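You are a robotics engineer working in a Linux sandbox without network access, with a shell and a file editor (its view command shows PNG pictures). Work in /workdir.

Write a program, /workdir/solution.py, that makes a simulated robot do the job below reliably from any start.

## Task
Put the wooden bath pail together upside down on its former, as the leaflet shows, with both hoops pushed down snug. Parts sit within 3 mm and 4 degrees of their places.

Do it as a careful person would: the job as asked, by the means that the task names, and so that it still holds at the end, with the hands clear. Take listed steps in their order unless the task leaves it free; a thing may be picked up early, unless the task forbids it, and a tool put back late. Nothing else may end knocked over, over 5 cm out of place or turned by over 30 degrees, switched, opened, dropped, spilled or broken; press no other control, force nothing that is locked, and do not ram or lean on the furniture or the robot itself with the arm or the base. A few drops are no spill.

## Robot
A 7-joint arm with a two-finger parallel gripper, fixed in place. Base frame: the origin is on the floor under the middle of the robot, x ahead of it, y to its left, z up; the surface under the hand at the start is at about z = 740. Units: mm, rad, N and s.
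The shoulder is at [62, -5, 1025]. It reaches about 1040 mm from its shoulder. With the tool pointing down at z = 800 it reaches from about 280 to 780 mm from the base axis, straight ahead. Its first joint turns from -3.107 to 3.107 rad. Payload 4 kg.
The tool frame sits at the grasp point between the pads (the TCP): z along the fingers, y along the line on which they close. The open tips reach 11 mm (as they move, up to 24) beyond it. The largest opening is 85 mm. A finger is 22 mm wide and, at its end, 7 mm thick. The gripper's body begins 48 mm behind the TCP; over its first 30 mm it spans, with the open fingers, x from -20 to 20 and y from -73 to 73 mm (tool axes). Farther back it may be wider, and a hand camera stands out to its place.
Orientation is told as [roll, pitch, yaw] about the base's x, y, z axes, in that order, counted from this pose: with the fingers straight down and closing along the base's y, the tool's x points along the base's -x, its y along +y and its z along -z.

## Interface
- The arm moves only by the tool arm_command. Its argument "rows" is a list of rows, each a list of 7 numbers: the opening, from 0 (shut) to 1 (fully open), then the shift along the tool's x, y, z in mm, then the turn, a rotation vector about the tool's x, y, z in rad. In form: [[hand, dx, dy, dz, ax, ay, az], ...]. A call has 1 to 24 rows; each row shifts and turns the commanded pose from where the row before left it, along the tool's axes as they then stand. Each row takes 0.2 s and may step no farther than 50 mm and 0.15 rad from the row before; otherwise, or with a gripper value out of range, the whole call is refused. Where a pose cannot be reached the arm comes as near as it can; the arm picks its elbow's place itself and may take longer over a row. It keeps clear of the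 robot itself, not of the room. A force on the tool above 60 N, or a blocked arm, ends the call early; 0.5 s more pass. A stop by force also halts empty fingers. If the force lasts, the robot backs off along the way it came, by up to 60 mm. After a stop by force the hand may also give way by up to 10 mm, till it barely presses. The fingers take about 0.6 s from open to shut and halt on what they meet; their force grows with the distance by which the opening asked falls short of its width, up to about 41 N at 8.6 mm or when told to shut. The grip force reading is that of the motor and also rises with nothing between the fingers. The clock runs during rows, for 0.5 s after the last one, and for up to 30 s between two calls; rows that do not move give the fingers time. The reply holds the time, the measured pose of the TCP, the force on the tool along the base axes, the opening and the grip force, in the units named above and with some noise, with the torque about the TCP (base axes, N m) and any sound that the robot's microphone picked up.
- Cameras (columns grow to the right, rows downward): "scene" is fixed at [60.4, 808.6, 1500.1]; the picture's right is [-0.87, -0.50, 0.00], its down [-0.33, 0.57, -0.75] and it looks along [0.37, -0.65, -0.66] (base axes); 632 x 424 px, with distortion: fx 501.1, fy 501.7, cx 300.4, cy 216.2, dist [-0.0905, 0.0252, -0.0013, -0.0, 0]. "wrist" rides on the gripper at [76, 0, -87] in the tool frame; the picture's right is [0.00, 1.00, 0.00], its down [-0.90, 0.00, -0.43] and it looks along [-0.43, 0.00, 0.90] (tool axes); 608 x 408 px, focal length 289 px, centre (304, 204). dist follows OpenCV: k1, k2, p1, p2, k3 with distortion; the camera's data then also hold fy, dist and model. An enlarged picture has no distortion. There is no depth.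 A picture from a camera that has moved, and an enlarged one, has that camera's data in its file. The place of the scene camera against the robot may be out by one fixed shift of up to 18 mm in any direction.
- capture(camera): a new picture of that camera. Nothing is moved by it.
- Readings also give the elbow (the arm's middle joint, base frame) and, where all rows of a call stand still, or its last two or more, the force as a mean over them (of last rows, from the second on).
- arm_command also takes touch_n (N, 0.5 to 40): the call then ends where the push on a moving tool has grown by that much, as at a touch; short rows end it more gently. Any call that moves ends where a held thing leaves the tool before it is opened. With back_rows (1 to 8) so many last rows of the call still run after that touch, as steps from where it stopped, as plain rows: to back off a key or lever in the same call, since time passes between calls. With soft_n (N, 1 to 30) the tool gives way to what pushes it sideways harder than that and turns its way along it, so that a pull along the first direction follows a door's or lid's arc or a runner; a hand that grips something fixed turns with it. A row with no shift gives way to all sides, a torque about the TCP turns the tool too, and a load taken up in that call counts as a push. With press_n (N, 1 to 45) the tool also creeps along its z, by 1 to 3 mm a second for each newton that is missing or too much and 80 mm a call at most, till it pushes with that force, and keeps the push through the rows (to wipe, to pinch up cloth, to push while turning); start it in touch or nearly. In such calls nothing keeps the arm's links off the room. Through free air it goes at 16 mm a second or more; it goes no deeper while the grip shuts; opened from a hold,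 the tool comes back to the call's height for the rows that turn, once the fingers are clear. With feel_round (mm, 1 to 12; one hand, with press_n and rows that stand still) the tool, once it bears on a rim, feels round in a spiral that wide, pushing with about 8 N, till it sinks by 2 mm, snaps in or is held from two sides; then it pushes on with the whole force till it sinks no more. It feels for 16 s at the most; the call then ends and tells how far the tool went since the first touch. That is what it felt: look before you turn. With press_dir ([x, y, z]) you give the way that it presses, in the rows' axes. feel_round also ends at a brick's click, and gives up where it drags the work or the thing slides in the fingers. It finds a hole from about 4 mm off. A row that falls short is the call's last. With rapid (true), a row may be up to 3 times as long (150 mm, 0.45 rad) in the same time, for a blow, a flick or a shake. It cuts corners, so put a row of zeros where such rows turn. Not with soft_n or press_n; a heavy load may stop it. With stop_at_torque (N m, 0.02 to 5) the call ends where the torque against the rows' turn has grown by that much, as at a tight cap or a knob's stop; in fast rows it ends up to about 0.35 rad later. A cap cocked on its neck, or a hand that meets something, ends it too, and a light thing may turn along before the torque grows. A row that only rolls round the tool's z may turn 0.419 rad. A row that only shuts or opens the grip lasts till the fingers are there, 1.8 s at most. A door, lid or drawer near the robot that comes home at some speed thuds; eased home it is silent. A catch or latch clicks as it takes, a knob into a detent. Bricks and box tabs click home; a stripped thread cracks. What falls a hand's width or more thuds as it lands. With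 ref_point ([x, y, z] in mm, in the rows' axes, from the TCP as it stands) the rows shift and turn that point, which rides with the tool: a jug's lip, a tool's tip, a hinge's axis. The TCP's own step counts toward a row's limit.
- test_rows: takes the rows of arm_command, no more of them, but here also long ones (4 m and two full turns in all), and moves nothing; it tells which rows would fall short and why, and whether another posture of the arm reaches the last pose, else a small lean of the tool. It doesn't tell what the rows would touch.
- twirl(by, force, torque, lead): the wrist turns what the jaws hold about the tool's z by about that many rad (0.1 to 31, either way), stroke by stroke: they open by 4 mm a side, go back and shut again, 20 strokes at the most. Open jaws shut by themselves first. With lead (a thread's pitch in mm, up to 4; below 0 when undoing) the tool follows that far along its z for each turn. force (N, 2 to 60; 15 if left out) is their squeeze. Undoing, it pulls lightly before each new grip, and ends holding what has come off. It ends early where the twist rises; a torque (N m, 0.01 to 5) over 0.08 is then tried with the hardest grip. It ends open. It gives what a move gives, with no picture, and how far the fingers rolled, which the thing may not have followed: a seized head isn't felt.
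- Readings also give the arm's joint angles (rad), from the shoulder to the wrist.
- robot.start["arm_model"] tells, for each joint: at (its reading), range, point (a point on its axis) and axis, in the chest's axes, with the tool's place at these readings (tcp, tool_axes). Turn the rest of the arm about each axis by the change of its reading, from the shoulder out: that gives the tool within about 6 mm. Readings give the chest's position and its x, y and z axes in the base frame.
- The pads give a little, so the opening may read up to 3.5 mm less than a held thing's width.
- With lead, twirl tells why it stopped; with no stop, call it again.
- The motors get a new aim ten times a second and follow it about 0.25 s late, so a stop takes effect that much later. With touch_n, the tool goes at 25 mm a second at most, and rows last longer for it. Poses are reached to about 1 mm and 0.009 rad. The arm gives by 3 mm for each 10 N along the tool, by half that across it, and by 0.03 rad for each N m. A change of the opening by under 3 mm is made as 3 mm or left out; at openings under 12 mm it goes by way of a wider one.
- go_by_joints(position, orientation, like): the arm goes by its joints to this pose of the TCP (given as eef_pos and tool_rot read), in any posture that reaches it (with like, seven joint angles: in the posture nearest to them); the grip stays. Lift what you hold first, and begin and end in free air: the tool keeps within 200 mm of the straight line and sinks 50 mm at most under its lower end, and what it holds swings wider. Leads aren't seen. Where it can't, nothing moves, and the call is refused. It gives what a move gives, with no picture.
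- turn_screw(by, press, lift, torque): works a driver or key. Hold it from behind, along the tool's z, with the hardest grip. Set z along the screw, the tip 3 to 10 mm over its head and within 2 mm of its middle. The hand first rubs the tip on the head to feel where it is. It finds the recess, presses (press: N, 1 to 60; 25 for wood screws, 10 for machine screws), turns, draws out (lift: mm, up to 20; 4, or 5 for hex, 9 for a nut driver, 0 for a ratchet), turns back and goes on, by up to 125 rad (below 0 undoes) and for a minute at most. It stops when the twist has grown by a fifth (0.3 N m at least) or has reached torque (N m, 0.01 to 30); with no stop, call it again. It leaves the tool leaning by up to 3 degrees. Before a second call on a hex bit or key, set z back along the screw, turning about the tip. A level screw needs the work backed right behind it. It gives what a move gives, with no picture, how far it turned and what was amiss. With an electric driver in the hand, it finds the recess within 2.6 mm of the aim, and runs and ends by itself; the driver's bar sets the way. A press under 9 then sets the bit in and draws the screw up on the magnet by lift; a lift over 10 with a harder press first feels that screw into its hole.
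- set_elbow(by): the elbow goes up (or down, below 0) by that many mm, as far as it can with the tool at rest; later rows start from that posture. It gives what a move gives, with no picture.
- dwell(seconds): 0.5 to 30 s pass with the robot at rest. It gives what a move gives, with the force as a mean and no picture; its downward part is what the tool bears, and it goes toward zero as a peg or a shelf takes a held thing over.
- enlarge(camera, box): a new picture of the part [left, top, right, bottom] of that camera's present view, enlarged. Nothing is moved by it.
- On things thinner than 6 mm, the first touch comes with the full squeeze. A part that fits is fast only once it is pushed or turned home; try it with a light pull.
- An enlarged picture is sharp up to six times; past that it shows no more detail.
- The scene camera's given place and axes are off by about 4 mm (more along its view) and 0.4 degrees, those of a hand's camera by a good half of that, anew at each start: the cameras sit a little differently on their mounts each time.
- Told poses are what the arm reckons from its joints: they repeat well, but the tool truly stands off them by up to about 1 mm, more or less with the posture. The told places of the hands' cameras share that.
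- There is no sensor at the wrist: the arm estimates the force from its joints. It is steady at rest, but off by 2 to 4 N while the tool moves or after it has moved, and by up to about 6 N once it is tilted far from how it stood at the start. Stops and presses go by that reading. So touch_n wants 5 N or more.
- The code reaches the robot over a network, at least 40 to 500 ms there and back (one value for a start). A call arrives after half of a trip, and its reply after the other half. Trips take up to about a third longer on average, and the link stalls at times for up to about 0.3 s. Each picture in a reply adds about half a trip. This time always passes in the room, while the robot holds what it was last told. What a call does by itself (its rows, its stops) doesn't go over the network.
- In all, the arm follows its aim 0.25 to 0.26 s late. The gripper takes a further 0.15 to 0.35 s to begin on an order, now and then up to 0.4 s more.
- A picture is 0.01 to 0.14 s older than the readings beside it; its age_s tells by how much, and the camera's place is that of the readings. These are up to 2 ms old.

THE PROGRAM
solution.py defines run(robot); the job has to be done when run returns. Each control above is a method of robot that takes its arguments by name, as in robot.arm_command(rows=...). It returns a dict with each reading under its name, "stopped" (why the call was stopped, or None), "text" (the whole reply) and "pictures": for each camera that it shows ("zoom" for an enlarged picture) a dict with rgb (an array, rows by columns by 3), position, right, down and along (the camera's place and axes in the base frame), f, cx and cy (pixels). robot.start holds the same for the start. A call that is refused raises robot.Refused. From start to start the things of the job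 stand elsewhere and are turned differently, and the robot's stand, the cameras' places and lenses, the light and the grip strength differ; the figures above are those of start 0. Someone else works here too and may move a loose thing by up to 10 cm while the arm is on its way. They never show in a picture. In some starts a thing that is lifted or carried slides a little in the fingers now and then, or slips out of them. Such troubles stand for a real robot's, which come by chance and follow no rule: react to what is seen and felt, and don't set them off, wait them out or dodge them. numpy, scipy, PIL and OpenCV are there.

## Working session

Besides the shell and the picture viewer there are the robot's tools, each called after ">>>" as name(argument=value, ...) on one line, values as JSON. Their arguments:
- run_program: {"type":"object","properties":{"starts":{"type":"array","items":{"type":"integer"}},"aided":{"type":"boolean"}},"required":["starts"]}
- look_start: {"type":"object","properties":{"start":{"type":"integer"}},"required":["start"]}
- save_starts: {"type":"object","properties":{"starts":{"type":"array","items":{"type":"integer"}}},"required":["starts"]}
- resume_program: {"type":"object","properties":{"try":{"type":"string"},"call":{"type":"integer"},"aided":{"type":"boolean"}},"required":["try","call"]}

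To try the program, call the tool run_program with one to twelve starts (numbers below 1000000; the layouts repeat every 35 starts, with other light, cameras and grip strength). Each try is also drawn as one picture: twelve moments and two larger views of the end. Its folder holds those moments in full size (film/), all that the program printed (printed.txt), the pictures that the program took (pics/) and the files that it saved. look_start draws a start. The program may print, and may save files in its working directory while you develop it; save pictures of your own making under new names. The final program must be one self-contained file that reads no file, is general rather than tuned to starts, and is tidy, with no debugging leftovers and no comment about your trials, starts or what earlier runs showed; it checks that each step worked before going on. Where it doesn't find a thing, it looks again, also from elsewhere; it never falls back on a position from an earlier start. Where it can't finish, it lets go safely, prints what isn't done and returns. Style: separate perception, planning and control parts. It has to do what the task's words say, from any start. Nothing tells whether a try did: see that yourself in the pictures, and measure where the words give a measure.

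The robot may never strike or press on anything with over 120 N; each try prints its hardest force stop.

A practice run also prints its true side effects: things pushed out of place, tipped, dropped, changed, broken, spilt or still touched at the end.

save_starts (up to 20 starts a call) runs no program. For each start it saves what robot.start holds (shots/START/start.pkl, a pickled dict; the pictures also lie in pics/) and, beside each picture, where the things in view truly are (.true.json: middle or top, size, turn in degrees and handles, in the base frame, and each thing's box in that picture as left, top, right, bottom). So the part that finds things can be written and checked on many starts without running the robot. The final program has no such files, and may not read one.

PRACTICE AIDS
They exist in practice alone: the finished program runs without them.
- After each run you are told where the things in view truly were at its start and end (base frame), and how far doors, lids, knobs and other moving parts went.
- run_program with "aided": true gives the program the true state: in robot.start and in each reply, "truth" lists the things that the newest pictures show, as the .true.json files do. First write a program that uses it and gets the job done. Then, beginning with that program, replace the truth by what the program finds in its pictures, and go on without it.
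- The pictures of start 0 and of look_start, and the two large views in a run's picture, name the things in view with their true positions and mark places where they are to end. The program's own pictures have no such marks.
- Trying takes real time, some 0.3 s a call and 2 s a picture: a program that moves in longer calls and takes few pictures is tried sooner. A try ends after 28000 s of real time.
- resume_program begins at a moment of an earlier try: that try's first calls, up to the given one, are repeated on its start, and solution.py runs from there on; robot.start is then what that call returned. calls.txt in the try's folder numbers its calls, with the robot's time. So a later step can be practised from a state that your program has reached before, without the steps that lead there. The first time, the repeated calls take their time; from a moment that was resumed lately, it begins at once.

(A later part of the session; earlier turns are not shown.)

```bash
cd /workdir && cat src/f_plan.py
```

```text
# =============================================================================================
# Planning: the grips and ways that there are for each part
# =============================================================================================

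CRUISE = TABLE_Z + 145          # nothing that travels hangs lower than this


@dataclass(eq=False)
class Way:
    """Poses of the tool from free air to a goal, and the posture at the first of them."""
    poses: list
    cost: float = 0.0
    joints: np.ndarray = None

    goal = property(lambda self: self.poses[-1])


@dataclass(eq=False)
class Grip:
    """A way to a thing, the jaws' opening on it and when they hold, and the thing's pose in the tool then."""
    way: Way
    opening: float
    width: float
    held: Pose
    leeway: float = 2.0
    closing: tuple = (0,)       # the openings asked for, one after another
    sink: float = 0.0           # how far the fingertips are pressed on the board


def clearance(body, poses, things):
    """The least distance of a body's points, at any of the poses, from the things and the table."""
    points = np.vstack([pose.apply(body) for pose in poses])
    middle, reach = (points.min(0) + points.max(0)) / 2, np.linalg.norm(np.ptp(points, axis=0)) / 2
    near = [thing for thing in things if thing.distance(middle[None], reach + 25)[0] < reach + 25]
    return min([points[:, 2].min() - TABLE_Z] + [thing.distance(points).min() for thing in near])


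def between(poses, step=12.0):
    """The poses, with more of them in the gaps."""
    return [poses[0]] + [a.towards(b, share) for a, b in zip(poses, poses[1:])
                         for share in np.linspace(0, 1, int(a.gap(b)[0] / step) + 2)[1:]]


def viewpoints(camera, target, distance, leans):
    """Poses of the empty hand from which the camera looks at the target, at these leans off the vertical."""
    eye = Pose.from_axes(0 * Z, camera.told.y, camera.sight).R
    sides = heading(deg(np.arange(0, 360, 30)))
    sights = [np.sin(lean) * side - np.cos(lean) * Z for lean in leans for side in (sides if lean else sides[:1])]
    tools = [camera.aimed(Pose.from_axes(target, down, sight).R @ eye.T, target, distance)
             for sight in sights for down in sides]
    return [tool for tool in tools if tool.z[2] < -0.8 and tool.p[2] > CRUISE]


# The bottom is taken by its rim where that overhangs, and slid to the former's middle afterwards.

def bottom_grips(bottom):
    middle, grips = bottom.pose.apply(5 * Z), []
    for way_in, side in product(heading(deg(np.arange(0, 360, 10))), (1, -1)):
        level = Pose.from_axes(middle - 77 * way_in, side * Z, way_in)
        tool = level.turned(np.cross(Z, way_in) * deg(9), bottom.pose.p + PEDESTAL_RADIUS * way_in)
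        before = tool.shifted(-40 * way_in)
        way = Way([before.shifted(95 * Z), before, tool])
        grips.append(Grip(way, 52, 10, level.inv() @ bottom.pose, 5, (38, 24, 14, 0)))
    return grips


def bottom_ways(world, held):
    """Ways to lay the held bottom on the former, short of its middle by what the lower finger needs."""
    hand, ways = held.inv(), []
    short = max(100 - np.linalg.norm(hand.p[:2]), 0)
    for angle in deg(np.arange(0, 360, 10)):
        turn = Pose(R=rot(Z * (angle - bearing(hand.p))))
        tool = Pose(world.on_former(short, angle, FORMER_TOP + 0.5).p) @ turn @ hand
        ways.append(Way([tool.shifted(55 * Z), tool.shifted(12 * Z), tool]))
    return ways


def centring_ways(world, bottom):
    """Ways on which the two fingertips, 40 mm apart, push the bottom to the former's middle."""
    stop = np.sqrt(BOTTOM_RADIUS ** 2 - 20 ** 2) + PAD_HALF_WIDTH - 0.1
    ways = []
    for aside, side in product(deg([0, -12, 12, -25, 25, -50, 50]), (1, -1)):
        place = world.on_former(stop, bearing(world.off_centre(bottom)) + aside, FORMER_TOP + 2 + tip_reach(40))
        tool = Pose.from_axes(place.p, side * place.y, -Z)
        before = tool.shifted(place.x * (world.radius(bottom) + 9))
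        ways.append(Way([before.shifted(50 * Z), before, tool], 10 * abs(aside)))
    return ways


# A stave goes on the former held by its faces at the narrow end. One that lies is first
# taken by its edges and stood against a rail of the rack.

def face_grips(stave):
    grips = []
    holds = [(0, 0, 10), (0, 0, 6.5), (0, 12, 10), (0, -12, 10), (18, -3, 7), (-18, 3, 7), (18, 8, 7), (-18, -8, 7),
             (35, 10, 4.5), (-35, -10, 4.5)]
    for (swing, across, depth), side in product(holds, (1, -1)):
        bend = rot(Z * across / 77)
        tip = bend @ [76.25 + SLOPE * depth, 0, 50 - depth] - STAVE_RADIUS * X
        down = bend @ rot(OUT_OF_STAVE * deg(-swing)) @ -ALONG_STAVE
        hold = Pose.from_axes(tip - down * tip_reach(10), side * bend @ OUT_OF_STAVE, down)
        tool = stave.pose @ hold
        for opening, cost in ((30, 0), (20, 1.5)):
            way = Way([tool.shifted(-62 * tool.z), tool.shifted(-22 * tool.z), tool],
                      cost + abs(swing) / 12 + abs(across) / 6 + (10 - depth) / 2)
            grips.append(Grip(way, opening, 9.3, hold.inv()))
    return grips


def edge_grips(stave, floor, leans, spots=(6, 18, -6, 30, -18, 40, -30, -40)):
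    """Grips across the stave at these spots along it, as deep as the floor allows, leaning towards its narrow end."""
    stave = stave.at(stave.pose.shifted(-Z * min(clearance(STAVE.skin, [stave.pose], floor), 0)))
    shares = np.linspace(0, 1, 101)
    ridges = [stave.pose.apply(STAVE_WALL.place(np.column_stack([np.ones(101), np.full(101, side), shares])))
              for side in (0, 1)]
    up, along = stave.pose.R @ OUT_OF_STAVE, stave.pose.R @ ALONG_STAVE
    level = unit(np.cross(along, Z))
    rolls = (0,) if abs(stave.pose.y[2]) < 0.04 else (0, 0.5, 1)
    depths, grips = np.arange(-6, 10.1, 0.2), []
    for lean, spot, roll in product(leans, spots, rolls):
        across = unit((1 - roll) * stave.pose.y + roll * level * np.sign(level @ stave.pose.y))
        ends = [ridge[50 + spot] for ridge in ridges]
        width = abs((ends[1] - ends[0]) @ across)
        down = -np.cos(deg(lean)) * np.sign(up[2]) * up - np.sin(deg(lean)) * along
        tool = Pose.from_axes(np.mean(ends, 0), across, down - across * (down @ across))
        tips = tool.apply(list(product((-11, 0, 11), np.outer((-1, 1), width / 2 + np.array([0, 6, 12])).ravel(), [0])))
        sunk = tips + depths[:, None, None] * tool.z
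        gaps = np.min([sunk[..., 2] - TABLE_Z] + [board.distance(sunk) for board in floor], (0, 2))
        tool = tool.shifted(tool.z * (depths[np.argmax(np.r_[gaps[1:], 0] < 0.2)] - tip_reach(width)))
        bite = min(np.minimum(tip_reach(width) - z, PAD_HALF_WIDTH - np.abs(x)).max()
                   for x, _, z in (tool.local(ridge).T for ridge in ridges))
        cost = abs(lean - leans[0]) / 20 + abs(spot - 4) / 14 + 0.3 * roll + max(5 - bite, 0)
        for tool, (play, more) in product((tool, tool.turned(np.pi * tool.z)), ((11, 0), (6, 1))):
            if bite > 1.8 and tool.z[2] < -0.5:
                way = Way([tool.shifted(-70 * tool.z), tool.shifted(-25 * tool.z), tool], cost + more)
                grips.append(Grip(way, round(width + play), width, tool.inv() @ stave.pose, 0.9, (width - 4.5,), 0.8))
    return grips


def seating_way(world, held, tuck):
    """Down outside the next place, in between the neighbours, and into the groove with the foot tucked in a little."""
    place = world.next_place()
    place = place.turned(place.y * tuck / 100, place.apply(50 * Z))
    poses = [place.shifted(out * place.x + up * Z) @ held.inv() for out, up in ((9, 128), (9, 30), (8, 9), (0.5, 8), (0.6, 0))]
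    lift = max(1.2 - clearance(hand_points(15), poses[-1:], world.all(BOTTOM)), 0.8)
    return Way(poses[:-1] + [poses[-1].shifted(lift * Z)], lift)


def standing_ways(rack, held):
    """Ways that stand the held stave on the rack with its hollow side against a tall rail."""
    ways = []
    for rail, side, x in product(TALL_RAILS, (1, -1), np.arange(-126, 127, 21)):
        place = rack.pose @ Pose((x, rail + side * 9.7, 50.8), rot(Z * side * np.pi / 2))
        place = place.turned(place.y * deg(2), place.apply(-20 * Z))
        steps = [(5, 90), (5, 40), (3, 15), (0, 14), (0, 0)]
        ways.append(Way([place.shifted(out * place.x + up * Z) @ held.inv() for out, up in steps], abs(x) / 100))
    return ways


def lowering_way(tool, cost=0.0):
    return Way([tool.shifted(70 * Z), tool.shifted(20 * Z), tool], cost)


def burden(stave, others):
    """How much it would disturb other staves to lift this one."""
    lifted = [stave.pose.shifted(Z * lift) for lift in (5, 12, 25, 50)]
    covered = [other for other in others if clearance(STAVE.skin, lifted, [other]) < -1]
    leaning = [other for other in others if other.shape is STAVE and overlap(stave, other) > -0.99
               and deg(6) < angle_between(other.pose.z, Z) and other.pose.z[2] < stave.pose.z[2] and stave.pose.z[2] > 0.5]
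    return 30 * len(covered) + 15 * len(leaning)


def dragging_ways(world, stave, kin):
    """Ways down on the stave's face and along, that drag it to where there is more room and the arm reaches it."""
    others, boards = world.obstacles(stave), world.all(RACK, TRAY)
    loose = [thing for thing in others if thing.shape is not TRAY]
    face = stave.pose.apply((6.2 if (stave.pose.R @ OUT_OF_STAVE)[2] > 0 else -2, 0, 0))
    sides = stave.pose.apply(list(product([0], (-34, 34), (-10, 20)))) * [1, 1, 0] + (TABLE_Z + 24) * Z
    out, ways = unit((face - kin.shoulder) * [1, 1, 0]), []
    for slide in [length * way for length in (35, 60) for way in heading(deg(np.arange(0, 360, 30)))]:
        if clearance(STAVE.core, between([stave.pose, stave.pose.shifted(slide)]), others) < 0.5:
            continue
        room = min(thing.distance(sides + slide, 14).min() for thing in loose)
        edge = min(board.distance((face + slide)[None] * [1, 1, 0] + TABLE_Z * Z, 90)[0] for board in boards)
        far = np.linalg.norm((face + slide - kin.shoulder)[:2]) - 0.92 * (kin.upper_arm + kin.forearm)
        cost = burden(stave, others) + np.linalg.norm(slide) / 60 - room / 4 + edge / 15 + max(far, 0) / 12
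        for lean, side in product((0, 12, 24), (1, -1)):
            tool = Pose.from_axes(face, side * np.cross(Z, out), np.tan(deg(lean)) * out - Z)
            tool = tool.shifted(tool.x * np.sign(tool.x @ out) * PAD_HALF_WIDTH * (lean > 0) - tool.z * tip_reach(12))
            ways.append(Way([tool.shifted(60 * Z), tool.shifted(8 * Z), tool, tool.shifted(slide)], cost + lean / 24))
    return ways


# A hoop is taken by its wall, let go round the staves' ends and pushed down with a corner of the shut fingers.

def hoop_grips(hoop):
    wall, grips = hoop.shape.solids[0], []
    for angle, slant, swing, side in product(deg(np.arange(0, 360, 15)), (5, 0, -5), (0, 10, -10, 20, -20), (1, -1)):
        out = heading(angle)
        tip = out * (wall.outer[0] + wall.inner[0]) / 2 + Z * (2.5 + 11 * abs(np.sin(deg(swing))))
        down = rot(out * deg(swing)) @ (out * SLOPE - Z)
        hold = Pose.from_axes(tip - down * tip_reach(3), side * out, down)
        tool = hoop.pose @ hold.turned(np.cross(Z, out) * deg(5 - slant), tip + 5 * Z)
        for opening, cost in ((22, 0), (14, 1.5)):
            way = Way([tool.shifted(-85 * tool.z), tool.shifted(-26 * tool.z), tool],
                      cost + (5 - slant) / 4 + abs(swing) / 8)
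            grips.append(Grip(way, opening, 3.5, hold.inv(), 1.2))
    return grips


def hoop_ways(world, held):
    """Ways that bring the held hoop level round the staves' ends, with the fingertips just above them."""
    tips = held.local([(x, y, tip_reach(14)) for x in (-11, 11) for y in (-14, 14)])
    tools = [world.on_former(0, angle, 100 + 1.3 - tips[:, 2].min()) @ held.inv() for angle in deg(np.arange(0, 360, 10))]
    return [Way([tool.shifted(45 * Z), tool.shifted(12 * Z), tool]) for tool in tools]


def pushing_ways(world, hoop, angle, height):
    """Ways along the staves that push the hoop's upper edge down to this height, at about this bearing."""
    ways = []
    for aside, lean, side in product(deg([0, -15, 15, -30, 30, -45, 45]), (13, 18), (1, -1)):
        corner = world.on_former(PAIL_RADIUS + 1.2 - SLOPE * height, angle + aside, height)
        out, up = corner.x, corner.R @ ALONG_STAVE
        rise = max(hoop.pose.apply(hoop.shape.bounds[1][2] * Z + PAIL_RADIUS * hoop.pose.R.T @ out)[2] - corner.p[2], 0)
        tool = Pose.from_axes(corner.p, side * corner.y, -Z - out * np.tan(deg(lean)))
        tool = tool.shifted(tool.x * np.sign(tool.x @ out) * PAD_HALF_WIDTH - tool.z * tip_reach(0))
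        steps = [(130 - height, 8), (rise + 14, 5), (rise + 5, 0), (0, 0)]
        ways.append(Way([tool.shifted(along * up + off * out) for along, off in steps], 4 * abs(aside) + (lean - 13) / 5))
    return ways


# =============================================================================================
# Planning: choosing among them
# =============================================================================================

class Planner:
    """Chooses ways that the arm can follow from its posture() and that keep clear of the things."""

    def __init__(self, kin, world, posture):
        self.kin, self.world, self.posture = kin, world, posture
        self.mishaps = []       # the goals of ways that went wrong; their like is tried last

    def mishaps_at(self, point, within):
        return [pose for pose in self.mishaps if np.linalg.norm(pose.p - point) < within]

    def reachable(self, ways):
        """Those of the ways that the arm can follow, also from well above, the cheapest first."""
        if not ways:
            return []
        kin = self.kin
        for way in ways:
            way.poses[0] = kin.drawn_in(way.poses[0])
        track, good = kin.follow([[kin.raised(way.poses[0], -70 * Z[None], CRUISE + 110), *way.poses] for way in ways])
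        for way, postures in zip(ways, track):
            way.joints = postures[1]
            strain = np.maximum(np.abs(postures[:, 4]).max() - 1.3, 0) + 3 * np.maximum(0.5 - postures[:, 3].min(), 0)
            repeats = sum(way.goal.gap(pose)[1] < deg(7) for pose in self.mishaps_at(way.goal.p, 20))
            way.cost += 0.1 * turning_time(self.posture(), way.joints) + strain + 2 * repeats
        return sorted([way for way, ok in zip(ways, good) if ok], key=lambda way: way.cost)

    def first_free(self, ways, body, things, leeway):
        """The best of the ways along which the body keeps clear of the things, or None."""
        return next((way for way in self.reachable(ways) if clearance(body, [way.goal], things) > leeway
                     and clearance(body, between(way.poses), things) > leeway), None)

    def free_grips(self, grips, things):
        """Yields the grips that the arm reaches and the hand has room for, the best first."""
        by_way = {grip.way: grip for grip in grips}
        for way in self.reachable(list(by_way)):
            grip = by_way[way]
            hand = hand_points(grip.opening)
            if clearance(hand, [way.goal], things) > grip.leeway:
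                if clearance(hand, between([self.kin.raised(way.poses[0], hand, CRUISE), *way.poses]), things) > grip.leeway:
                    yield grip

    def looks(self, tools, camera, body, count, steep):
        """Ways to some of the tool poses, whose sights are well spread and about steep off the vertical."""
        if not tools:
            return []
        track, good = self.kin.follow([[tool] for tool in tools])
        sights, upright = np.array([tool.R @ camera.sight for tool in tools]), np.array([-tool.z[2] for tool in tools])
        joints, chosen, spread = self.posture(), [], np.full(len(tools), 1.5 * steep)
        while len(chosen) < count and good.any():
            merit = (12 * spread - 8 * np.maximum(angle_between(sights, -Z) - steep, 0) + 4 * upright
                     - 0.6 * turning_time(joints, track[:, 0]))
            best = np.argmax(np.where(good, merit, -np.inf))
            good[best] = False
            if clearance(body, [tools[best]], self.world.obstacles()) > 12 and not self.mishaps_at(tools[best].p, 20):
                joints, spread = track[best, 0], np.minimum(spread, angle_between(sights, sights[best]))
                chosen.append(Way([tools[best]], joints=joints))
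        return chosen

    def seating(self, held, opening, others):
        """The way that puts the held stave at its place, or None. After a mishap the foot is tucked in otherwise."""
        world = self.world
        way = seating_way(world, held, (1.2, 2.4, 0)[len(self.mishaps_at(world.next_place().apply(60 * Z), 25)) % 3])
        seated = world.seated().values()
        strays = [thing for thing in others if thing.shape not in (FORMER, BOTTOM) and thing not in seated]
        if opening > MAX_OPENING / 2 or way.cost > 6 or clearance(held.apply(STAVE.skin), between(way.poses), strays) < 0:
            return None
        return self.first_free([way], hand_points(15), others, 0.5)

    def standing(self, held, opening, others):
        """The way that stands the held stave in the rack, or None."""
        ways = self.reachable(standing_ways(self.world.one(RACK), held))
        return next((way for way in ways if self.has_room(way, held, opening, others, 5)), None)

    def laying(self, held, opening, others):
        """The way that lays the held stave on a board, turned so that it can be stood up from there, or None."""
        lying = resting(STAVE, rot(Y * deg(95 if held.x[2] > 0 else -85)), TABLE_Z + BOARD + 0.3)
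        hold, hand = held.inv(), hand_points(round(opening - 10))
        lying = lying.shifted(Z * max(TABLE_Z + BOARD + 0.5 - (lying @ hold).apply(hand)[:, 2].min(), 0))
        if lying.p[2] > TABLE_Z + 30:
            return None
        again = edge_grips(Thing(STAVE, lying.shifted(-BOARD * Z)), [], (24,), (6,))[0].way
        loose = [thing for thing in others if thing.shape not in (RACK, TRAY)]
        spots = [board.pose.apply((x, y, 10)) for board in self.world.all(RACK, TRAY)
                 for x in np.arange(-90, 91, 30) for y in np.arange(-105, 106, 30)]
        ways = self.reachable([lowering_way(Pose(spot * [1, 1, 0], rot(Z * yaw)) @ lying @ hold,
                                            np.linalg.norm(spot - self.world.one(RACK).pose.p) / 100)
                               for spot in spots if min(thing.distance(spot[None], 60)[0] for thing in loose) > 42
                               for yaw in deg(np.arange(0, 360, 30))])
        before = {Way([way.goal @ held @ lying.inv() @ pose.shifted(BOARD * Z) for pose in again.poses], way.cost): way
                  for way in ways}
        return next((before[later] for later in self.reachable(list(before))
                     if self.has_room(before[later], held, opening, others, 0.4)
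                     and clearance(hand_points(MAX_OPENING), [later.goal.shifted(4 * Z)], others) > 3), None)

    def has_room(self, way, held, opening, others, leeway):
        """Whether the stave can be set down on this way, and the opened hand can back off."""
        hand, stave, raised = hand_points(opening), held.apply(STAVE.skin), self.kin.raised
        back = way.goal.shifted(-45 * way.goal.z)
        boards = self.world.all(RACK, TRAY)
        return (clearance(stave, [way.goal], boards) > -0.5
                and clearance(stave, between([way.goal, way.poses[0], raised(way.poses[0], stave, CRUISE)]),
                              [thing for thing in others if thing not in boards]) > 5
                and clearance(hand, [way.goal], others) > leeway
                and clearance(hand, between([way.poses[0], way.goal, back, raised(back, hand, CRUISE)], 25), others) > leeway)

    def setting_down(self, held, opening):
        """The way that brings the held stave nearest to its place, or None."""
        ways = (plan(held, opening, self.world.obstacles()) for plan in (self.seating, self.standing, self.laying))
        return next(filter(None, ways), None)

    def next_stave(self):
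        """Which stave to move next, and the grip for it or else the way to drag it; or None."""
        world = self.world
        floor = world.all(RACK, TRAY, BOTTOM)
        means = [(0, face_grips, self.seating),
                 (8, lambda stave: edge_grips(stave, floor, (24, 36, 17, 50, 66, 0)), self.standing),
                 (10, face_grips, self.standing),
                 (12, lambda stave: edge_grips(stave, floor, (0, -10, -20, 24, -32, -45)), self.laying)]
        troubles = {stave: len(self.mishaps_at(stave.pose.p, 75)) for stave in world.loose()}
        ranks = {stave: burden(stave, world.but(stave)) + world.radius(stave) / 300 - stave.pose.z[2] + count
                 for stave, count in troubles.items()}
        options = sorted(product(ranks, means), key=lambda option: ranks[option[0]] + option[1][0])
        for stave, (_, grips, plan) in options:
            others = world.obstacles(stave)
            for grip in islice(self.free_grips(grips(stave), others), 24):
                if plan(grip.held, grip.opening, others):
                    return stave, grip
        drags = {way: stave for stave in ranks for way in dragging_ways(world, stave, self.kin)}
        return next(((drags[way], way) for way in self.reachable(list(drags))
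                     if clearance(hand_points(12), between(way.poses), world.obstacles(drags[way])) > 2), None)
```

```bash
cd /workdir && cat src/g_arm.py
```

```text
# =============================================================================================
# Control
# =============================================================================================

ROW_TIME, ROWS_PER_CALL = 0.2, 24
FAST, CARRY, STEADY, SLOW = 240.0, 180.0, 110.0, 35.0     # mm/s


class Arm:
    """Moves the tool by poses in the base frame and keeps track of the commanded pose."""

    def __init__(self, robot):
        self.robot = robot
        self.reading = robot.start
        self.kin = Kinematics(robot.start)
        self.aim = self.pose
        self.opening = float(min(self.width, MAX_OPENING))

    @property
    def pose(self):
        turn = Rotation.from_euler("xyz", self.reading["tool_rot"]).as_matrix()
        return Pose(self.reading["eef_pos"], turn @ TOOL_DOWN)

    width = property(lambda self: self.reading["grip_width"])
    force = property(lambda self: np.array(self.reading["contact_force"]))
    joints = property(lambda self: np.array(self.reading["joint angles"]))

    def send(self, poses, **options):
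        """Runs one row to each pose. Returns why the motion stopped early, or None."""
        for first in range(0, len(poses), ROWS_PER_CALL):
            rows, aim = [], self.aim
            for pose in poses[first:first + ROWS_PER_CALL]:
                step = aim.inv() @ pose
                rows.append([self.opening / MAX_OPENING, *map(float, step.p), *map(float, rotvec(step.R))])
                aim = pose
            try:
                self.reading = self.robot.arm_command(rows=rows, **options)
            except self.robot.Refused as refusal:
                return f"refused: {refusal}"
            stopped = self.reading["stopped"]
            distance, angle = aim.gap(self.pose)
            if not stopped and (distance > 12 or angle > 0.08):
                stopped = "fell short"
            self.aim = self.pose if stopped else aim
            if stopped:
                return stopped
        return None

    def move(self, *legs, **options):
        """Runs legs one after another; each is a speed followed by the poses to go through."""
        rows, start = [], self.aim
        for speed, *targets in legs:
            poses = [start, *targets]
            gaps = np.array([a.gap(b) for a, b in zip(poses, targets)])
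            lengths = np.max(gaps / [ROW_TIME * speed, min(0.14, speed / 800)], 1) + 1e-6
            marks = np.r_[0, np.cumsum(lengths)]
            for mark in np.linspace(0, marks[-1], int(np.ceil(marks[-1])) + 1)[1:]:
                k = min(np.searchsorted(marks, mark), len(targets)) - 1
                rows.append(poses[k].towards(poses[k + 1], (mark - marks[k]) / lengths[k]))
            start = poses[-1]
        return self.send(rows, **options)

    def grip(self, opening, wait=4):
        """Sets the jaws' opening and gives them time."""
        self.opening = float(np.clip(opening, 0, MAX_OPENING))
        if self.send([self.aim] * wait):
            self.send([self.aim] * wait)

    def raise_elbow(self):
        """Brings the elbow back on top when it has wandered to one side."""
        if abs(self.joints[2]) > 0.7:
            try:
                self.reading = self.robot.set_elbow(by=150)
            except self.robot.Refused:
                return
            self.aim = self.pose

    def go_by_joints(self, target, joints):
        orientation = Rotation.from_matrix(target.R @ TOOL_DOWN.T).as_euler("xyz")
        try:
            self.reading = self.robot.go_by_joints(
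                position=target.p.tolist(), orientation=orientation.tolist(), like=joints.tolist())
        except self.robot.Refused:
            return "refused"
        self.aim = self.pose if self.reading["stopped"] else target
        return self.reading["stopped"]


class Setback(Exception):
    """A step did not go as it should."""


@dataclass
class Load:
    """A held thing: its pose in the tool's frame, the grip that took it and from where, and what the jaws read."""
    thing: Thing
    grip: Grip
    origin: Pose
    width: float
    setbacks: int = 0


class Hand:
    """Travels clear of things, takes hold and lets go, and takes pictures with the wrist camera."""

    def __init__(self, robot, world):
        self.robot, self.world, self.arm = robot, world, Arm(robot)
        self.planner = Planner(self.arm.kin, world, lambda: self.arm.joints)
        self.camera = Camera(robot.start["pictures"]["wrist"], self.arm.pose)
        self.load = None
        self.goal = self.arm.pose       # of the way that was last taken

    @property
    def body(self):
        """Points all over the hand and its load, in the tool's frame."""
        if self.load is None:
            return hand_points(round(self.arm.opening))
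        thing = self.load.thing
        return np.vstack([hand_points(round(self.load.width)), thing.pose.apply(thing.shape.skin)])

    @property
    def held(self):
        """The load where it is now."""
        return self.load.thing.at(self.arm.pose @ self.load.thing.pose)

    def raised(self, tool):
        return self.arm.kin.raised(tool, self.body, CRUISE)

    def check(self, stopped):
        """Raises a setback if the load is gone or the motion stopped early."""
        load = self.load
        if load and (self.arm.width < max(load.width - 2.5, 0.4 * load.width) or "left the tool" in (stopped or "")):
            self.load = None
            raise Setback(f"the {load.thing.shape.name} slipped out of the fingers")
        if stopped:
            raise Setback(stopped)

    def move(self, *legs, **options):
        self.check(self.arm.move(*legs, **options))

    def ease_to(self, goal, touch=13):
        """Goes slowly to the goal and says whether it got there untouched. The force reading can jump
        as the arm sets off, so only a second stop counts."""
        for _ in range(2):
            stopped = self.arm.move((SLOW, goal), (SLOW, goal), touch_n=touch)
            self.check(stopped if stopped and "force" not in stopped else None)
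            if not stopped or self.arm.pose.gap(goal)[0] < 1:
                return True
        return False

    def travel(self, way):
        """Goes up, over and down to the way's first pose, and comes to rest there."""
        arm, body, first = self.arm, self.body, way.poses[0]
        self.goal = way.goal
        if arm.aim.apply(body)[:, 2].min() > CRUISE - 10:
            arm.raise_elbow()
        up, over = self.raised(arm.aim), self.raised(first)
        ends, _ = arm.kin.solve(np.array([up.p, over.p]), np.array([up.R, over.R]), np.array([arm.joints, way.joints]))
        background = [Thing(BACKGROUND, former.pose) for former in self.world.all(FORMER)]
        for floor in CRUISE + np.array([0, 60, 130]):
            swing = arm.kin.swing(up, over, *ends, body[::6], floor)
            if clearance(body[::6], swing[2:-2:2], background) > 0:
                break
        speed = CARRY if self.load else FAST
        stopped = arm.move((speed, up), (speed, *swing[1:]), (speed, over), (speed, first), (speed, first))
        if stopped == "fell short" and arm.pose.apply(body)[:, 2].min() > CRUISE - 10:
            stopped = (arm.move((speed, arm.aim.shifted(60 * Z))) or arm.go_by_joints(over.shifted(60 * Z), ends[1])
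                       or arm.move((speed, first), (speed, first)))
        self.check(stopped)

    def descend(self, way):
        """Goes on from the way's first pose to its goal, feeling its way after the second."""
        self.move((STEADY, way.poses[1]), (STEADY, way.poses[1]))
        for pose in way.poses[2:]:
            if not self.ease_to(pose) and self.arm.pose.gap(pose)[0] > 2:
                raise Setback("something is in the way")

    def picture(self, points):
        """A view from where the hand is, enlarged to the points."""
        box = self.camera.box_around(points, self.arm.pose)
        if box[2] - box[0] < 0.9 * self.camera.size[0]:
            picture = self.robot.enlarge(camera="wrist", box=box)["pictures"]["zoom"]
        else:
            picture = self.robot.capture(camera="wrist")["pictures"]["wrist"]
        return View(picture, self.camera, self.arm.width)

    def look(self, target, radius, distance, count, steep=deg(28), leans=(0, 0.5, 1, 1.45)):
        """Views of the surroundings of the target from several sides. A load is not tilted for them."""
        target, views = np.array(target, float), []
        ring = np.vstack([target + radius * heading(deg(np.arange(0, 360, 30))) + up * Z for up in (-35, 35)])
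        if not self.load:
            self.arm.opening = MAX_OPENING
        for away in distance + np.array([0, 45, 90, 180]):
            if self.load:
                tools = [self.raised(self.camera.aimed(rot(Z * yaw) @ self.arm.aim.R, target, away))
                         for yaw in deg(np.arange(0, 360, 20))]
            else:
                tools = viewpoints(self.camera, target, away, steep * np.array(leans))
            for way in self.planner.looks(tools, self.camera, self.body, count - len(views), steep):
                self.travel(way)
                views.append(self.picture(ring))
                views[-1].load = [self.held] if self.load else []
            if len(views) == count:
                break
        if not views:
            raise Setback("there is no place to look from")
        return views

    def take(self, thing, grip, shift):
        """Goes in from the way's first pose, corrected by shift, and grips and lifts the thing."""
        first, before, goal = [shift @ pose for pose in grip.way.poses]
        self.descend(Way([first, before, goal.shifted(-grip.sink * Z)]))
        for opening in grip.closing:
            self.arm.grip(opening)
        if not max(grip.width - 3.5, 1.2) < self.arm.width < grip.width + 2.5:
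            self.release(grip.opening, before)
            raise Setback(f"the jaws missed the {thing.shape.name}")
        self.world.forget(thing)
        self.load = Load(thing.at(grip.held), grip, shift @ thing.pose, self.arm.width)
        self.move((SLOW, goal.shifted(14 * Z)), (STEADY, self.raised(goal)))

    def release(self, opening, *back):
        """Opens the jaws, backs off through the poses and rises."""
        self.load = None
        self.arm.grip(opening)
        self.move((2 * SLOW, *back), (STEADY, self.raised(back[-1])))

    def put_back(self):
        """Lowers the load to where it was taken, as far as it goes, and lets go of it."""
        load = self.load
        goal = load.origin.shifted(Z) @ load.thing.pose.inv()
        way = lowering_way(goal)
        way.joints = load.grip.way.joints
        self.travel(way)
        self.ease_to(goal)
        self.world.put(self.held)
        first, before = [self.arm.aim @ load.grip.way.goal.inv() @ pose for pose in load.grip.way.poses[:2]]
        self.release(load.grip.opening, before, first)
```

```bash
cd /workdir && cat src/h_job.py; cat dev/trace.py; cat dev/v1.py; cat dev/h1.py
```

```text
# =============================================================================================
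# The job: keeping track of the things
# =============================================================================================

TABLE_MIDDLE, TABLE_HALF = np.array([580.0, 80.0]), np.array([280.0, 560.0])    # where things are sought


class Watch:
    """Takes pictures, and keeps the world up to date with what they show."""

    def __init__(self, hand, world):
        self.hand, self.world = hand, world
        self.overviews = 0
        self.searches = 0       # for staves, since one was last moved
        self.fresh = []         # the staves that have just been seen from close by

    @property
    def missing(self):
        """How many staves are neither in the hand nor at a known place."""
        load = self.hand.load
        return STAVES - len(self.world.all(STAVE)) - bool(load and load.thing.shape is STAVE)

    def overview(self):
        """Views of the whole table, from other places each time."""
        aside = 70 * heading(2.4 * self.overviews) * (self.overviews > 0)
        self.overviews += 1
        spots = sorted([(560, 320, 750), (560, -170, 750)], key=lambda spot: abs(spot[1] - self.hand.arm.pose.p[1]))
        return [view for spot in spots for view in self.hand.look(spot + aside, 330, 480, 2, deg(16))]

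    def survey(self):
        """Finds the former, the boards, the bottom and the hoops anywhere on the table."""
        world, views = self.world, self.overview()
        former = find_former(views, TABLE_MIDDLE, TABLE_HALF)
        if former.support > 0.2:
            close = self.hand.look(former.pose.apply(60 * Z), 112, 290, 4)
            former = fit(former, close, ON_TOP_ROUND, (9, *FAR, 0.7), calibrate=True)
        found = [former]
        for shape in (RACK, TRAY):
            found.append(find_board(shape, views, TABLE_MIDDLE, TABLE_HALF, found))
        for thing, sure in zip(found, (SURE_ROUND, SURE_BOARD, SURE_BOARD)):
            if thing.support < sure:
                self.hand.camera.error = Pose()
                raise Setback(f"the {thing.shape.name} is not found")
        world.things = found
        for shape in (BOTTOM, THIN_HOOP, BROAD_HOOP):
            self.seek_round(shape, views, TABLE_MIDDLE, TABLE_HALF)

    def check_former(self, views):
        """Notes where the former stands, and seeks it if the views do not show it where it was."""
        world, former = self.world, self.world.one(FORMER)
        seen = fit(former, views, (1.5, 1.5, *ON_TOP_ROUND[2:]), FAR[2:], world.but(former))
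        if seen.support < SURE_ROUND or seen.pose.gap(former.pose)[0] > 2.5:
            views = self.hand.look(former.pose.apply(40 * Z), 210, 380, 3)
            seen = best_of([fit(former, views, ON_TOP_ROUND, FAR, world.but(former)),
                            find_former(views, former.pose.p[:2], 130)])
            if seen.support < 0.7 * SURE_ROUND:
                raise Setback("the former is not found")
        shift = world.off_centre(seen)
        world.shift_former(shift)
        if np.linalg.norm(shift) > 2.5 and any(world.radius(stave) < 90 for stave in world.all(STAVE)):
            self.review(former.pose.p, 100)

    def seek_round(self, shape, views, middle, half):
        """Notes the bottom or a hoop if the views show it."""
        world = self.world
        world.forget(world.one(shape))
        floor, former = TABLE_Z + BOARD, world.one(FORMER).pose.p[2]
        heights = [floor + PEDESTAL_HEIGHT, former + FORMER_TOP] if shape is BOTTOM else [former + HOOP_SEATS[shape], former + 100]
        thing = find_round(shape, views, middle, half, [floor - BOARD / 2, *heights], world.things)
        return world.put(thing) if thing.support > 0.3 else None

    def locate(self, shape):
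        """The bottom or a hoop, seen from close by; it is sought farther off if it is not where it was."""
        world = self.world
        for _ in range(2):
            thing = world.one(shape) or self.seek_round(shape, self.overview(), TABLE_MIDDLE, TABLE_HALF)
            if thing is None:
                break
            views = self.hand.look(thing.pose.p + 10 * Z, 115, 290, 3)
            seen = fit_round(thing, views, world.but(thing))
            if seen.support > SURE_ROUND:
                return world.put(seen)
            self.seek_round(shape, views, thing.pose.p[:2], 110)
        raise Setback(f"the {shape.name} is not found")

    def gauge(self, *shapes):
        """Measures from the side how these hoops sit on the pail."""
        world = self.world
        views = self.hand.look(world.on_former(0, 0, 50).p, 100, 270, 3, deg(50), (0.85, 1))
        self.check_former(views)
        for shape in shapes:
            hoop = find_on_pail(shape, views, world.one(FORMER))
            if hoop.support < SURE_ROUND:
                self.locate(shape)
                raise Setback(f"the {shape.name} is not round the staves")
            world.put(hoop)
        return views

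    def review(self, middle, radius, count=3, guesses=()):
        """Checks the staves about a place against new views, and looks for those that are missing."""
        world = self.world
        views = self.hand.look((*middle[:2], 775), radius + 50, 230 + radius, count, deg(24))

        def near(thing, more=0):
            return np.linalg.norm((thing.pose.p - middle)[:2]) < radius + more

        for stave in filter(near, world.all(STAVE)):
            others = world.but(stave)
            seen = polish(fit(stave, views, FREE, FAR[2:], others), views, FREE, others, 2)
            if stave.pose.z[2] < 0.9:
                seen = best_of([seen] + [fit(flip, views, FREE, FAR[1:], others) for flip in stave_flips(seen)])
            world.forget(stave)
            if seen.support > SURE_STAVE and fits_in(seen, others):
                world.put(seen)
        if near(world.one(FORMER), STAVE_RADIUS):
            groove = [Thing(STAVE, world.on_former(STAVE_RADIUS, angle, 50)) for angle in deg(np.arange(0, 360, 6))]
            guesses = [*guesses, *(guess for guess in groove if near(guess) and fits_in(guess, world.all(STAVE)))]
        if self.missing:
            world.things += find_staves(views, middle[:2], radius, self.missing, world.things, guesses)
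        world.align()
        self.fresh = list(filter(near, world.all(STAVE))) if radius < 100 else []

    def search_staves(self):
        """Looks for missing staves: on the rack, then all over the table, then at its parts from closer by."""
        world, rack = self.world, self.world.one(RACK)
        self.searches += 1
        if not world.all(STAVE) or self.searches > 1:
            self.review(rack.pose.apply((-20, -50, 0)), 200, 4, [Thing(STAVE, rack.pose @ place) for place in RACK_PLACES])
        if self.missing:
            world.things += find_staves(self.overview(), TABLE_MIDDLE, TABLE_HALF, self.missing, world.things)
        if self.searches > 1:
            spots = [TABLE_MIDDLE + TABLE_HALF * [x, y] for x in (-0.5, 0.3) for y in (-0.4, 0, 0.4, 0.8)]
            for spot in sorted(spots, key=lambda spot: np.linalg.norm(spot - rack.pose.p[:2])):
                if self.missing:
                    self.review(np.r_[spot, TABLE_Z], 150)

    def confirm(self, thing):
        """From the hand's place over the thing: by how much it lies off where it was believed to be."""
        view = self.hand.picture(thing.pose.apply(thing.shape.skin))
        slack = (2, 2, 0.3, 0.02, 0.02, 0.04) if thing.shape is STAVE else (1, 1, 0.2, 0.003, 0.003, 1e-5)
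        seen = fit(thing, [view], slack, FAR[2:], self.world.but(thing))
        distance, turn = seen.pose.gap(thing.pose)
        if seen.support < 0.35 or distance > 3.5 or turn > deg(5):
            raise Setback(f"the {thing.shape.name} is not where it was")
        return seen.pose @ thing.pose.inv()

    def check_load(self, over_former):
        """Sees how the held thing sits in the fingers, and where the former is if the hand is over that."""
        hand, held = self.hand, self.hand.held
        view = hand.picture(held.pose.apply(held.shape.skin))
        seen = find_in_hand(held, view, self.world.things)
        if seen.support < SURE_HELD:
            raise Setback(f"the {held.shape.name} is not seen in the fingers")
        hand.load.thing = seen.at(view.tool.inv() @ seen.pose)
        if over_former:
            view = hand.picture(self.world.one(FORMER).pose.apply(FORMER.skin))
            view.load = [seen]
            self.check_former([view])

    def check_seat(self, stave):
        """From the hand's place over a stave that was just put in the groove: whether it stands at its place."""
        world = self.world
        view = self.hand.picture(stave.pose.apply(STAVE.skin))
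        stave = world.put(fit(stave, [view], (1.5, 1.5, 0.3, 0.015, 0.015, 0.03), NEAR, world.but(stave)), stave)
        return stave.support > 0.55 and stave in world.seated().values()


# =============================================================================================
# The job: its steps and their order
# =============================================================================================

MOST_STEPS, MOST_SETBACKS = 160, 30


def need(plan, what):
    if plan is None:
        raise Setback(f"there is no way to {what}")
    return plan


class Job:
    """Does the next step that is still open, as long as there is one."""

    def __init__(self, robot):
        self.world = World()
        self.hand = Hand(robot, self.world)
        self.arm, self.planner, self.watch = self.hand.arm, self.hand.planner, Watch(self.hand, self.world)
        self.doubts = []            # places where things may no longer be as believed
        self.ring_seen = False      # whether all the staves have been looked over on the former
        self.pushes = dict.fromkeys(HOOP_SEATS, 0)

    def pick(self, thing, grip):
        self.arm.opening = grip.opening
        self.hand.travel(grip.way)
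        self.hand.take(thing, grip, self.watch.confirm(thing))

    def carry(self, plan):
        """Brings the load along the way that plan() gives, after a look at it from the way's first pose."""
        hand = self.hand
        for _ in range(3):
            way = plan()
            hand.travel(way)
            self.watch.check_load(self.world.radius(hand.held) < 100)
            way = plan()
            if way.poses[0].gap(self.arm.aim)[0] < 25:
                break
        hand.travel(way)
        hand.descend(way)
        return way

    def take_round(self, shape):
        thing = self.watch.locate(shape)
        if self.world.radius(thing) < 8 and shape in HOOP_SEATS and self.world.height(thing) < 90:
            return
        if shape is BOTTOM:
            if self.on_top(thing):
                return
            self.world.put(Thing(PEDESTAL, Pose(thing.pose.p)))
        grips = self.planner.free_grips((bottom_grips if shape is BOTTOM else hoop_grips)(thing), self.world.obstacles(thing))
        self.pick(thing, need(next(grips, None), f"take the {shape.name}"))

    # The bottom

    def on_top(self, bottom):
        return abs(self.world.height(bottom) - FORMER_TOP) < 4 and self.world.radius(bottom) < 70

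    def lay_bottom(self):
        world, hand = self.world, self.hand
        way = self.carry(lambda: need(self.planner.first_free(bottom_ways(world, hand.load.thing.pose), hand_points(22),
                                                              world.obstacles(), 0.3), "lay the bottom down"))
        world.put(hand.held)
        hand.release(22, self.arm.aim.shifted(-35 * way.goal.z))
        self.watch.locate(BOTTOM)

    def centre_bottom(self):
        world, hand = self.world, self.hand
        bottom = world.one(BOTTOM)
        way = need(self.planner.first_free(centring_ways(world, bottom), hand_points(40), world.obstacles(bottom), 1.0),
                   "centre the bottom")
        self.arm.opening = 40
        hand.travel(way)
        self.watch.confirm(bottom)
        hand.descend(way)
        back = way.goal.towards(way.poses[1], 0.6)
        hand.move((SLOW, back), (STEADY, hand.raised(back)))
        world.put(bottom.at(bottom.pose.shifted(-world.off_centre(bottom))))
        self.watch.locate(BOTTOM)

    # The staves

    def move_stave(self):
        """Picks up the handiest stave, or drags one that cannot be gripped where it lies."""
        stave, plan = need(self.planner.next_stave(), "take a stave")
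        if stave.pose.z[2] < 0.995 and stave not in self.watch.fresh:
            self.watch.review(stave.pose.p, 65)
            return
        self.watch.fresh, self.watch.searches, self.ring_seen = [], 0, False
        if isinstance(plan, Grip):
            self.pick(stave, plan)
        else:
            self.drag(stave, plan)

    def drag(self, stave, way):
        arm, hand = self.arm, self.hand
        _, near, touch, end = way.poses
        arm.opening = 12
        hand.travel(way)
        self.watch.confirm(stave)
        hand.move((STEADY, near))
        hand.ease_to(touch.shifted(-1.5 * Z))
        arm.move((SLOW, arm.aim.shifted(end.p - touch.p)), press_n=8, press_dir=(-Z @ touch.R).tolist())
        arm.aim = arm.pose
        hand.move((STEADY, hand.raised(arm.aim)))
        self.world.put(stave.at(stave.pose.shifted(end.p - touch.p)), stave)
        self.watch.review(end.p, 85)

    def set_stave_down(self):
        world, hand, load = self.world, self.hand, self.hand.load
        way = self.carry(lambda: need(self.planner.setting_down(load.thing.pose, load.grip.opening), "set the stave down"))
        placed = hand.held
        if world.radius(placed) > 90:
            world.put(placed)
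            hand.release(load.grip.opening, way.goal.shifted(-45 * way.goal.z))
            self.watch.review(placed.pose.p, 50)
            return
        if self.arm.pose.p[2] > way.goal.p[2] + 2.2:
            raise Setback("the stave has not gone down into the groove")
        placed = world.put(placed.at(placed.pose.shifted(Z * (50 - world.height(placed)))))
        hand.release(15, way.goal.shifted(-20 * way.goal.z))
        self.arm.opening = 45
        hand.move((STEADY, way.goal.shifted(75 * Z)), (STEADY, way.goal.shifted(75 * Z)))
        if not self.watch.check_seat(placed):
            self.planner.mishaps.append(way.goal)
            self.watch.review(placed.pose.p, 65)

    def search_staves(self):
        self.watch.search_staves()
        if self.watch.missing and not self.world.loose():
            raise Setback("a stave is not found")

    def look_ring_over(self):
        self.watch.review(self.world.one(FORMER).pose.p, 100, 4)
        self.ring_seen = True

    # The hoops

    def lay_hoop(self):
        world, hand, load = self.world, self.hand, self.hand.load
        shape = load.thing.shape
        self.carry(lambda: need(self.planner.first_free(hoop_ways(world, load.thing.pose), hand_points(14),
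                                                        world.obstacles(*world.all(STAVE)), 0.3), f"lay the {shape.name} on"))
        world.put(Thing(shape, world.on_former(0, 0, HOOP_SEATS[shape])))
        hand.release(14, self.arm.aim.shifted(20 * Z))
        self.pushes[shape] = 0

    def push_hoop(self, shape):
        """Pushes the hoop down at three places, the highest first; harder each time that it is needed."""
        world, hand = self.world, self.hand
        if not self.pushes[shape]:
            self.watch.gauge(shape)
        hoop = world.one(shape)
        self.pushes[shape] += 1
        top = min(world.height(hoop), HOOP_SEATS[shape]) + shape.bounds[1][2] - self.pushes[shape]
        others = world.obstacles(hoop, *world.all(STAVE))
        self.arm.opening = 0
        for angle in bearing(hoop.pose.z) + deg([180, 60, 300]):
            way = need(self.planner.first_free(pushing_ways(world, hoop, angle, top), hand_points(0), others, 0.3),
                       f"push the {shape.name} down")
            hand.travel(way)
            hand.descend(Way(way.poses[:-1]))
            hand.ease_to(way.goal, min(8 + 6 * self.pushes[shape], 30))
            hand.move((2 * SLOW, way.poses[1]), (STEADY, way.poses[0]))
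        self.watch.gauge(*(shape for shape, pushes in self.pushes.items() if pushes))
        if not self.snug(shape):
            raise Setback(f"the {shape.name} is not down yet")

    def snug(self, shape):
        hoop = self.world.one(shape)
        return (self.pushes[shape] and self.world.height(hoop) < HOOP_SEATS[shape] + 1.5
                and angle_between(hoop.pose.z, Z) < deg(2))

    # Deciding

    def next_step(self):
        """What is still to do, and the action that goes towards it; None once the pail is done."""
        world, watch, load = self.world, self.watch, self.hand.load
        if not world.things:
            return "finding the parts", watch.survey
        if load and load.setbacks > 2:
            return f"the {load.thing.shape.name}", self.put_back
        if self.doubts:
            return "finding the parts", lambda: watch.review(self.doubts.pop(), 130)
        if load:
            shape = load.thing.shape
            return f"the {shape.name}", {BOTTOM: self.lay_bottom, STAVE: self.set_stave_down}.get(shape, self.lay_hoop)
        if watch.missing and (not watch.searches or not world.loose()):
            return "finding the staves", self.search_staves
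        bottom = world.one(BOTTOM)
        if bottom is None or not self.on_top(bottom):
            return "the bottom", lambda: self.take_round(BOTTOM)
        if world.radius(bottom) > 1.2 and not world.seated():
            return "the bottom", self.centre_bottom
        if world.loose():
            return "the staves", self.move_stave
        if not self.ring_seen:
            return "the staves", self.look_ring_over
        for shape in HOOP_SEATS:
            hoop = world.one(shape)
            if hoop is None or world.radius(hoop) > 8 or world.height(hoop) > 90:
                return f"the {shape.name}", lambda: self.take_round(shape)
            if not self.snug(shape):
                return f"the {shape.name}", lambda: self.push_hoop(shape)
        return None

    def put_back(self):
        self.doubts.append(self.hand.load.origin.p)
        self.hand.put_back()

    def recover(self):
        """Backs off to free air after a setback, and notes that things may have moved about there."""
        arm, hand = self.arm, self.hand
        self.planner.mishaps.append(hand.goal)
        if hand.load:
            hand.load.setbacks += 1
        if self.world.things and not self.ring_seen and (not hand.load or hand.load.thing.shape is STAVE):
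            self.doubts = [arm.aim.p]
        back = arm.aim if hand.load else arm.aim.shifted(-20 * arm.aim.z)
        arm.move((2 * SLOW, back), (STEADY, hand.raised(back)))

    def run(self):
        setbacks = 0
        for _ in range(MOST_STEPS):
            step = self.next_step()
            if step is None or setbacks == MOST_SETBACKS:
                break
            try:
                step[1]()
            except Setback as setback:
                print(f"Setback with {step[0]}: {setback}")
                setbacks += 1
                self.recover()
        if self.hand.load:
            with suppress(Setback):
                self.hand.put_back()
        self.arm.move((STEADY, self.hand.raised(self.arm.aim).shifted(40 * Z)))
        print("The pail is together." if step is None else f"Not done: {step[0]} and what comes after.")


def run(robot):
    Job(robot).run()


# ---- development trace
import pickle as _pk, time as _tm, traceback as _tb
_LOG=open('trace.txt','w'); _J=[None]; _TR=[[]]; _VIEWS=[]
np.set_printoptions(suppress=True,precision=1,linewidth=200)
def _log(*a):
    j=_J[0]; print(f"{j.arm.reading['t']:.0f}" if j else '',*a,file=_LOG,flush=True)
def _d(t):
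    if t is None: return 'None'
    s=f"{t.shape.name}{t.pose.p} t{np.degrees(angle_between(t.pose.z,Z)):.1f} s{t.support:.2f}"
    if t.shape is STAVE and _J[0].world.one(FORMER) and _J[0].world.radius(t)<95: s+=f' r{_J[0].world.radius(t):.1f}'
    if t.shape is STAVE: s+=f" y{np.degrees(bearing(t.pose.x)):.0f}"+(' up' if t.pose.x[2]>0.3 else ' hollow' if t.pose.x[2]<-0.3 else '')
    key={'stave':'pail stave','thin hoop':'thin','broad hoop':'broad','bottom':'bottom','former':'former'}.get(t.shape.name)
    c=t.pose.apply([0,0,{'thin hoop':6,'broad hoop':10,'bottom':5,'former':31}.get(t.shape.name,0)])
    T=[x for x in _TR[0] if key and key in x['name']]
    if T:
        x=min(T,key=lambda x:np.linalg.norm(c-x['centre'])); s+=f" |e{c-x['centre']} t{x['tilt']} y{x['yaw']:.0f}"
    return s
class _Robot:
    def __init__(s,r): s._r=r; s.start=r.start; s.Refused=r.Refused; s.n=0
    def __getattr__(s,k):
        f=getattr(s._r,k)
        def g(**kw):
            r=f(**kw); s.n+=1
            if r.get('truth') and r.get('pictures'): _TR[0]=r['truth']
            if r.get('stopped'): _log('  STOP',s.n,k,r['stopped'][:70],r['eef_pos'],r['contact_force'],r['grip_width'])
            if k in('set_elbow','go_by_joints'): _log('  ',k,_J[0].arm.joints.round(2).tolist(),'->',r['joint angles'])
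            return r
        return g
def _wrap(cls,name,after=None,before=None):
    f=getattr(cls,name) if cls else globals()[name]
    def g(*a,**k):
        if before: before(*a,**k)
        r=f(*a,**k)
        if after: after(r,*a,**k)
        return r
    if cls: setattr(cls,name,g)
    else: globals()[name]=g
for _c,_ns in ((Job,'lay_bottom take_round set_stave_down drag centre_bottom move_stave search_staves lay_hoop push_hoop recover look_ring_over put_back'),(Watch,'survey review locate gauge overview')):
    for _n in _ns.split(): _wrap(_c,_n,before=lambda j,*a,_n=_n,**k:_log('==',_n,'call',j.hand.robot.n,'pic',len(_VIEWS),f'cpu{_tm.process_time():.0f}'))
_wrap(Watch,'survey',after=lambda r,j:[_log('  board',_d(t)) for t in j.world.things[:3]])
_wrap(Watch,'check_former',before=lambda j,v:_log('  former',(lambda f,s:f'd{(s.pose.p-f.pose.p)[:2]} s{s.support:.2f}')(j.world.one(FORMER),fit(j.world.one(FORMER),v,(1.5,1.5,*ON_TOP_ROUND[2:]),FAR[2:],j.world.but(j.world.one(FORMER))))))
_wrap(Hand,'ease_to',after=lambda r,h,g,*a:_log('  ease',r,h.arm.pose.p-g.p,'F',h.arm.force))
_wrap(World,'put',after=lambda r,*a,**k:_log('  put',_d(r)))
_wrap(None,'find_staves',after=lambda r,*a,**k:[_log('  found',_d(t)) for t in r])
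_wrap(None,'find_in_hand',after=lambda r,h,v,o:_log('  inhand',_d(r),'d',v.tool.R.T@(r.pose.p-h.pose.p),np.degrees(v.tool.R.T@rotvec(r.pose.R@h.pose.R.T))))
_wrap(Watch,'confirm',after=lambda r,j,t:_log('  confirm',_d(t.at(r@t.pose)),'d',(r@t.pose).p-t.pose.p))
_wrap(Hand,'take',before=lambda h,t,g,*a:_log('  take',f'open{g.opening} w{g.width:.1f} cost{g.way.cost:.1f} z',(100*g.way.goal.z).round(),'at',g.held.inv().p),after=lambda r,h,*a:_log('  holding',h.load.width,h.arm.width))
_wrap(Setback,'__init__',before=lambda s,m:_log('  SETBACK',m))
_print=print
def print(*a,**k):
    if 'file' in k or not str(a[0]).startswith('Setback'): _print(*a,**k)
_wrap(Hand,'picture',after=lambda v,h,p:_VIEWS.append(dict(rgb=cv2.imencode('.png',v.colour.astype(np.uint8))[1],told=(v.told.p,v.told.R),f=v.focal,c=v.centre,w=h.arm.width,truth=_TR[0],
    cam=(h.camera.told.p,h.camera.told.R,h.camera.error.p,h.camera.error.R),load=h.load and (h.load.thing.shape.name,h.load.thing.pose.p,h.load.thing.pose.R),
    world=[(t.shape.name,t.pose.p,t.pose.R) for t in h.world.things],q=h.arm.joints)))
def run(robot):
    j=Job(_Robot(robot)); _J[0]=j
    try: j.run()
    except Exception: _log(_tb.format_exc()); print(_tb.format_exc()[-600:])
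    _pk.dump(_VIEWS,open('views.pkl','wb')); print('t',round(j.arm.reading['t']),'calls',j.hand.robot.n,'pics',len(_VIEWS),'cpu',round(_tm.process_time()))
def find_in_hand(held, view, others):
    """The held thing as the view shows it; it may have slid or turned between the pads."""
    close = Shape(held.shape.name, held.shape.solids, 5, least=20)
    axes, tips = view.tool.R, view.tool.apply(17 * Z)
    firm = fit(Thing(close, held.pose), [view], (0.4, 0.3, 0.4, 0.006, 0.006, 0.006), NEAR, others, axes)
    best, merit = firm, firm.support + 0.06
    widest = 100 if held.shape is BOTTOM else 40
    for turn, out in product(deg(np.arange(-widest, widest + 1, 4)), (0, 4)):
        guess = Thing(close, held.pose.turned(view.tool.y * turn, tips).shifted(view.tool.z * out))
        seen = fit(guess, [view], (4, 0.6, 4, 0.03, 0.06, 0.02), FAR[2:], others, axes)
        distance, angle = seen.pose.gap(held.pose)
        pads = np.linalg.norm(seen.pose.apply(held.pose.local(tips)) - tips)
        score=seen.support - 0.1 * angle - 0.008*pads
        if score > merit:
            best, merit = seen, score
    return Thing(held.shape, best.pose, best.support)
exec(open('/workdir/dev/rv.py').read().split("if __name__")[0])
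if len(sys.argv)>3: exec(open(sys.argv[3]).read())
kind=sys.argv[1]; rng=np.random.default_rng(0); rows=[]
for d in sorted(glob.glob(f'/workdir/runs/{sys.argv[2]}_*')):
    L=open(d+'/trace.txt').read()
    import re
    ks=[int(m) for m in re.findall(r'== (?:set_stave_down|lay_hoop|lay_bottom) call \d+ pic (\d+)',L)]
    if not ks: continue
    r=RV(d.split('/')[-1])
    if d.endswith('021_start2'): ks.append(21)
    ks=[k for k in ks if k<len(r.d) and r.d[k]['load'] and (kind in r.d[k]['load'][0] or kind in('face','edge') and r.d[k]['load'][0]=='stave' and (r.d[k]['w']>30)==(kind=='edge'))]
    if kind=='face': ks=ks[::3]
    for k in ks:
        v=r.view(k); l=r.load(k); h=l.at(v.tool@l.pose); O=r.world(k).things
        key={'stave':'pail stave','thin hoop':'thin','broad hoop':'broad','bottom':'bottom'}[l.shape.name]
        mid=Z*{'thin hoop':6,'broad hoop':10,'bottom':5}.get(l.shape.name,0); crit=-50*Z if l.shape is STAVE else mid
        T=min((np.array(x['centre']) for x in r.d[k]['truth'] if key in x['name']),key=lambda c:np.linalg.norm(c-h.pose.apply(mid)))
        t0=time.time(); ref=find_in_hand(h,v,O); dt=time.time()-t0; out=[]
        tips=v.tool.apply((tip_reach(r.d[k]['w'])-5)*Z)
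        for a in ((4,-9,16,-28) if kind!='bottom' else (6,-15,35,-60)):
            g=h.at(h.pose.turned(v.tool.y*deg(a),tips).shifted(v.tool.R@[rng.uniform(-2,2),0,rng.uniform(-4,1)]))
            s=find_in_hand(g,v,O); out.append(np.linalg.norm(s.pose.apply(crit)-ref.pose.apply(crit)))
        e=lambda t:np.linalg.norm(t.pose.apply(mid)-T)
        rows.append([e(h),e(ref),ref.support,*out,dt])
        if kind!='face' or max(out)>4 or e(ref)>2.5: print(d.split('start')[1],k,f'prior {e(h):.1f} fit {e(ref):.1f} s{ref.support:.2f} t{np.degrees(angle_between(ref.pose.z,Z)):.1f}',np.round(out,1))
rows=np.array(rows); print(len(rows),'mean',rows.mean(0),'bad',(rows[:,3:7]>3).mean(0))
```

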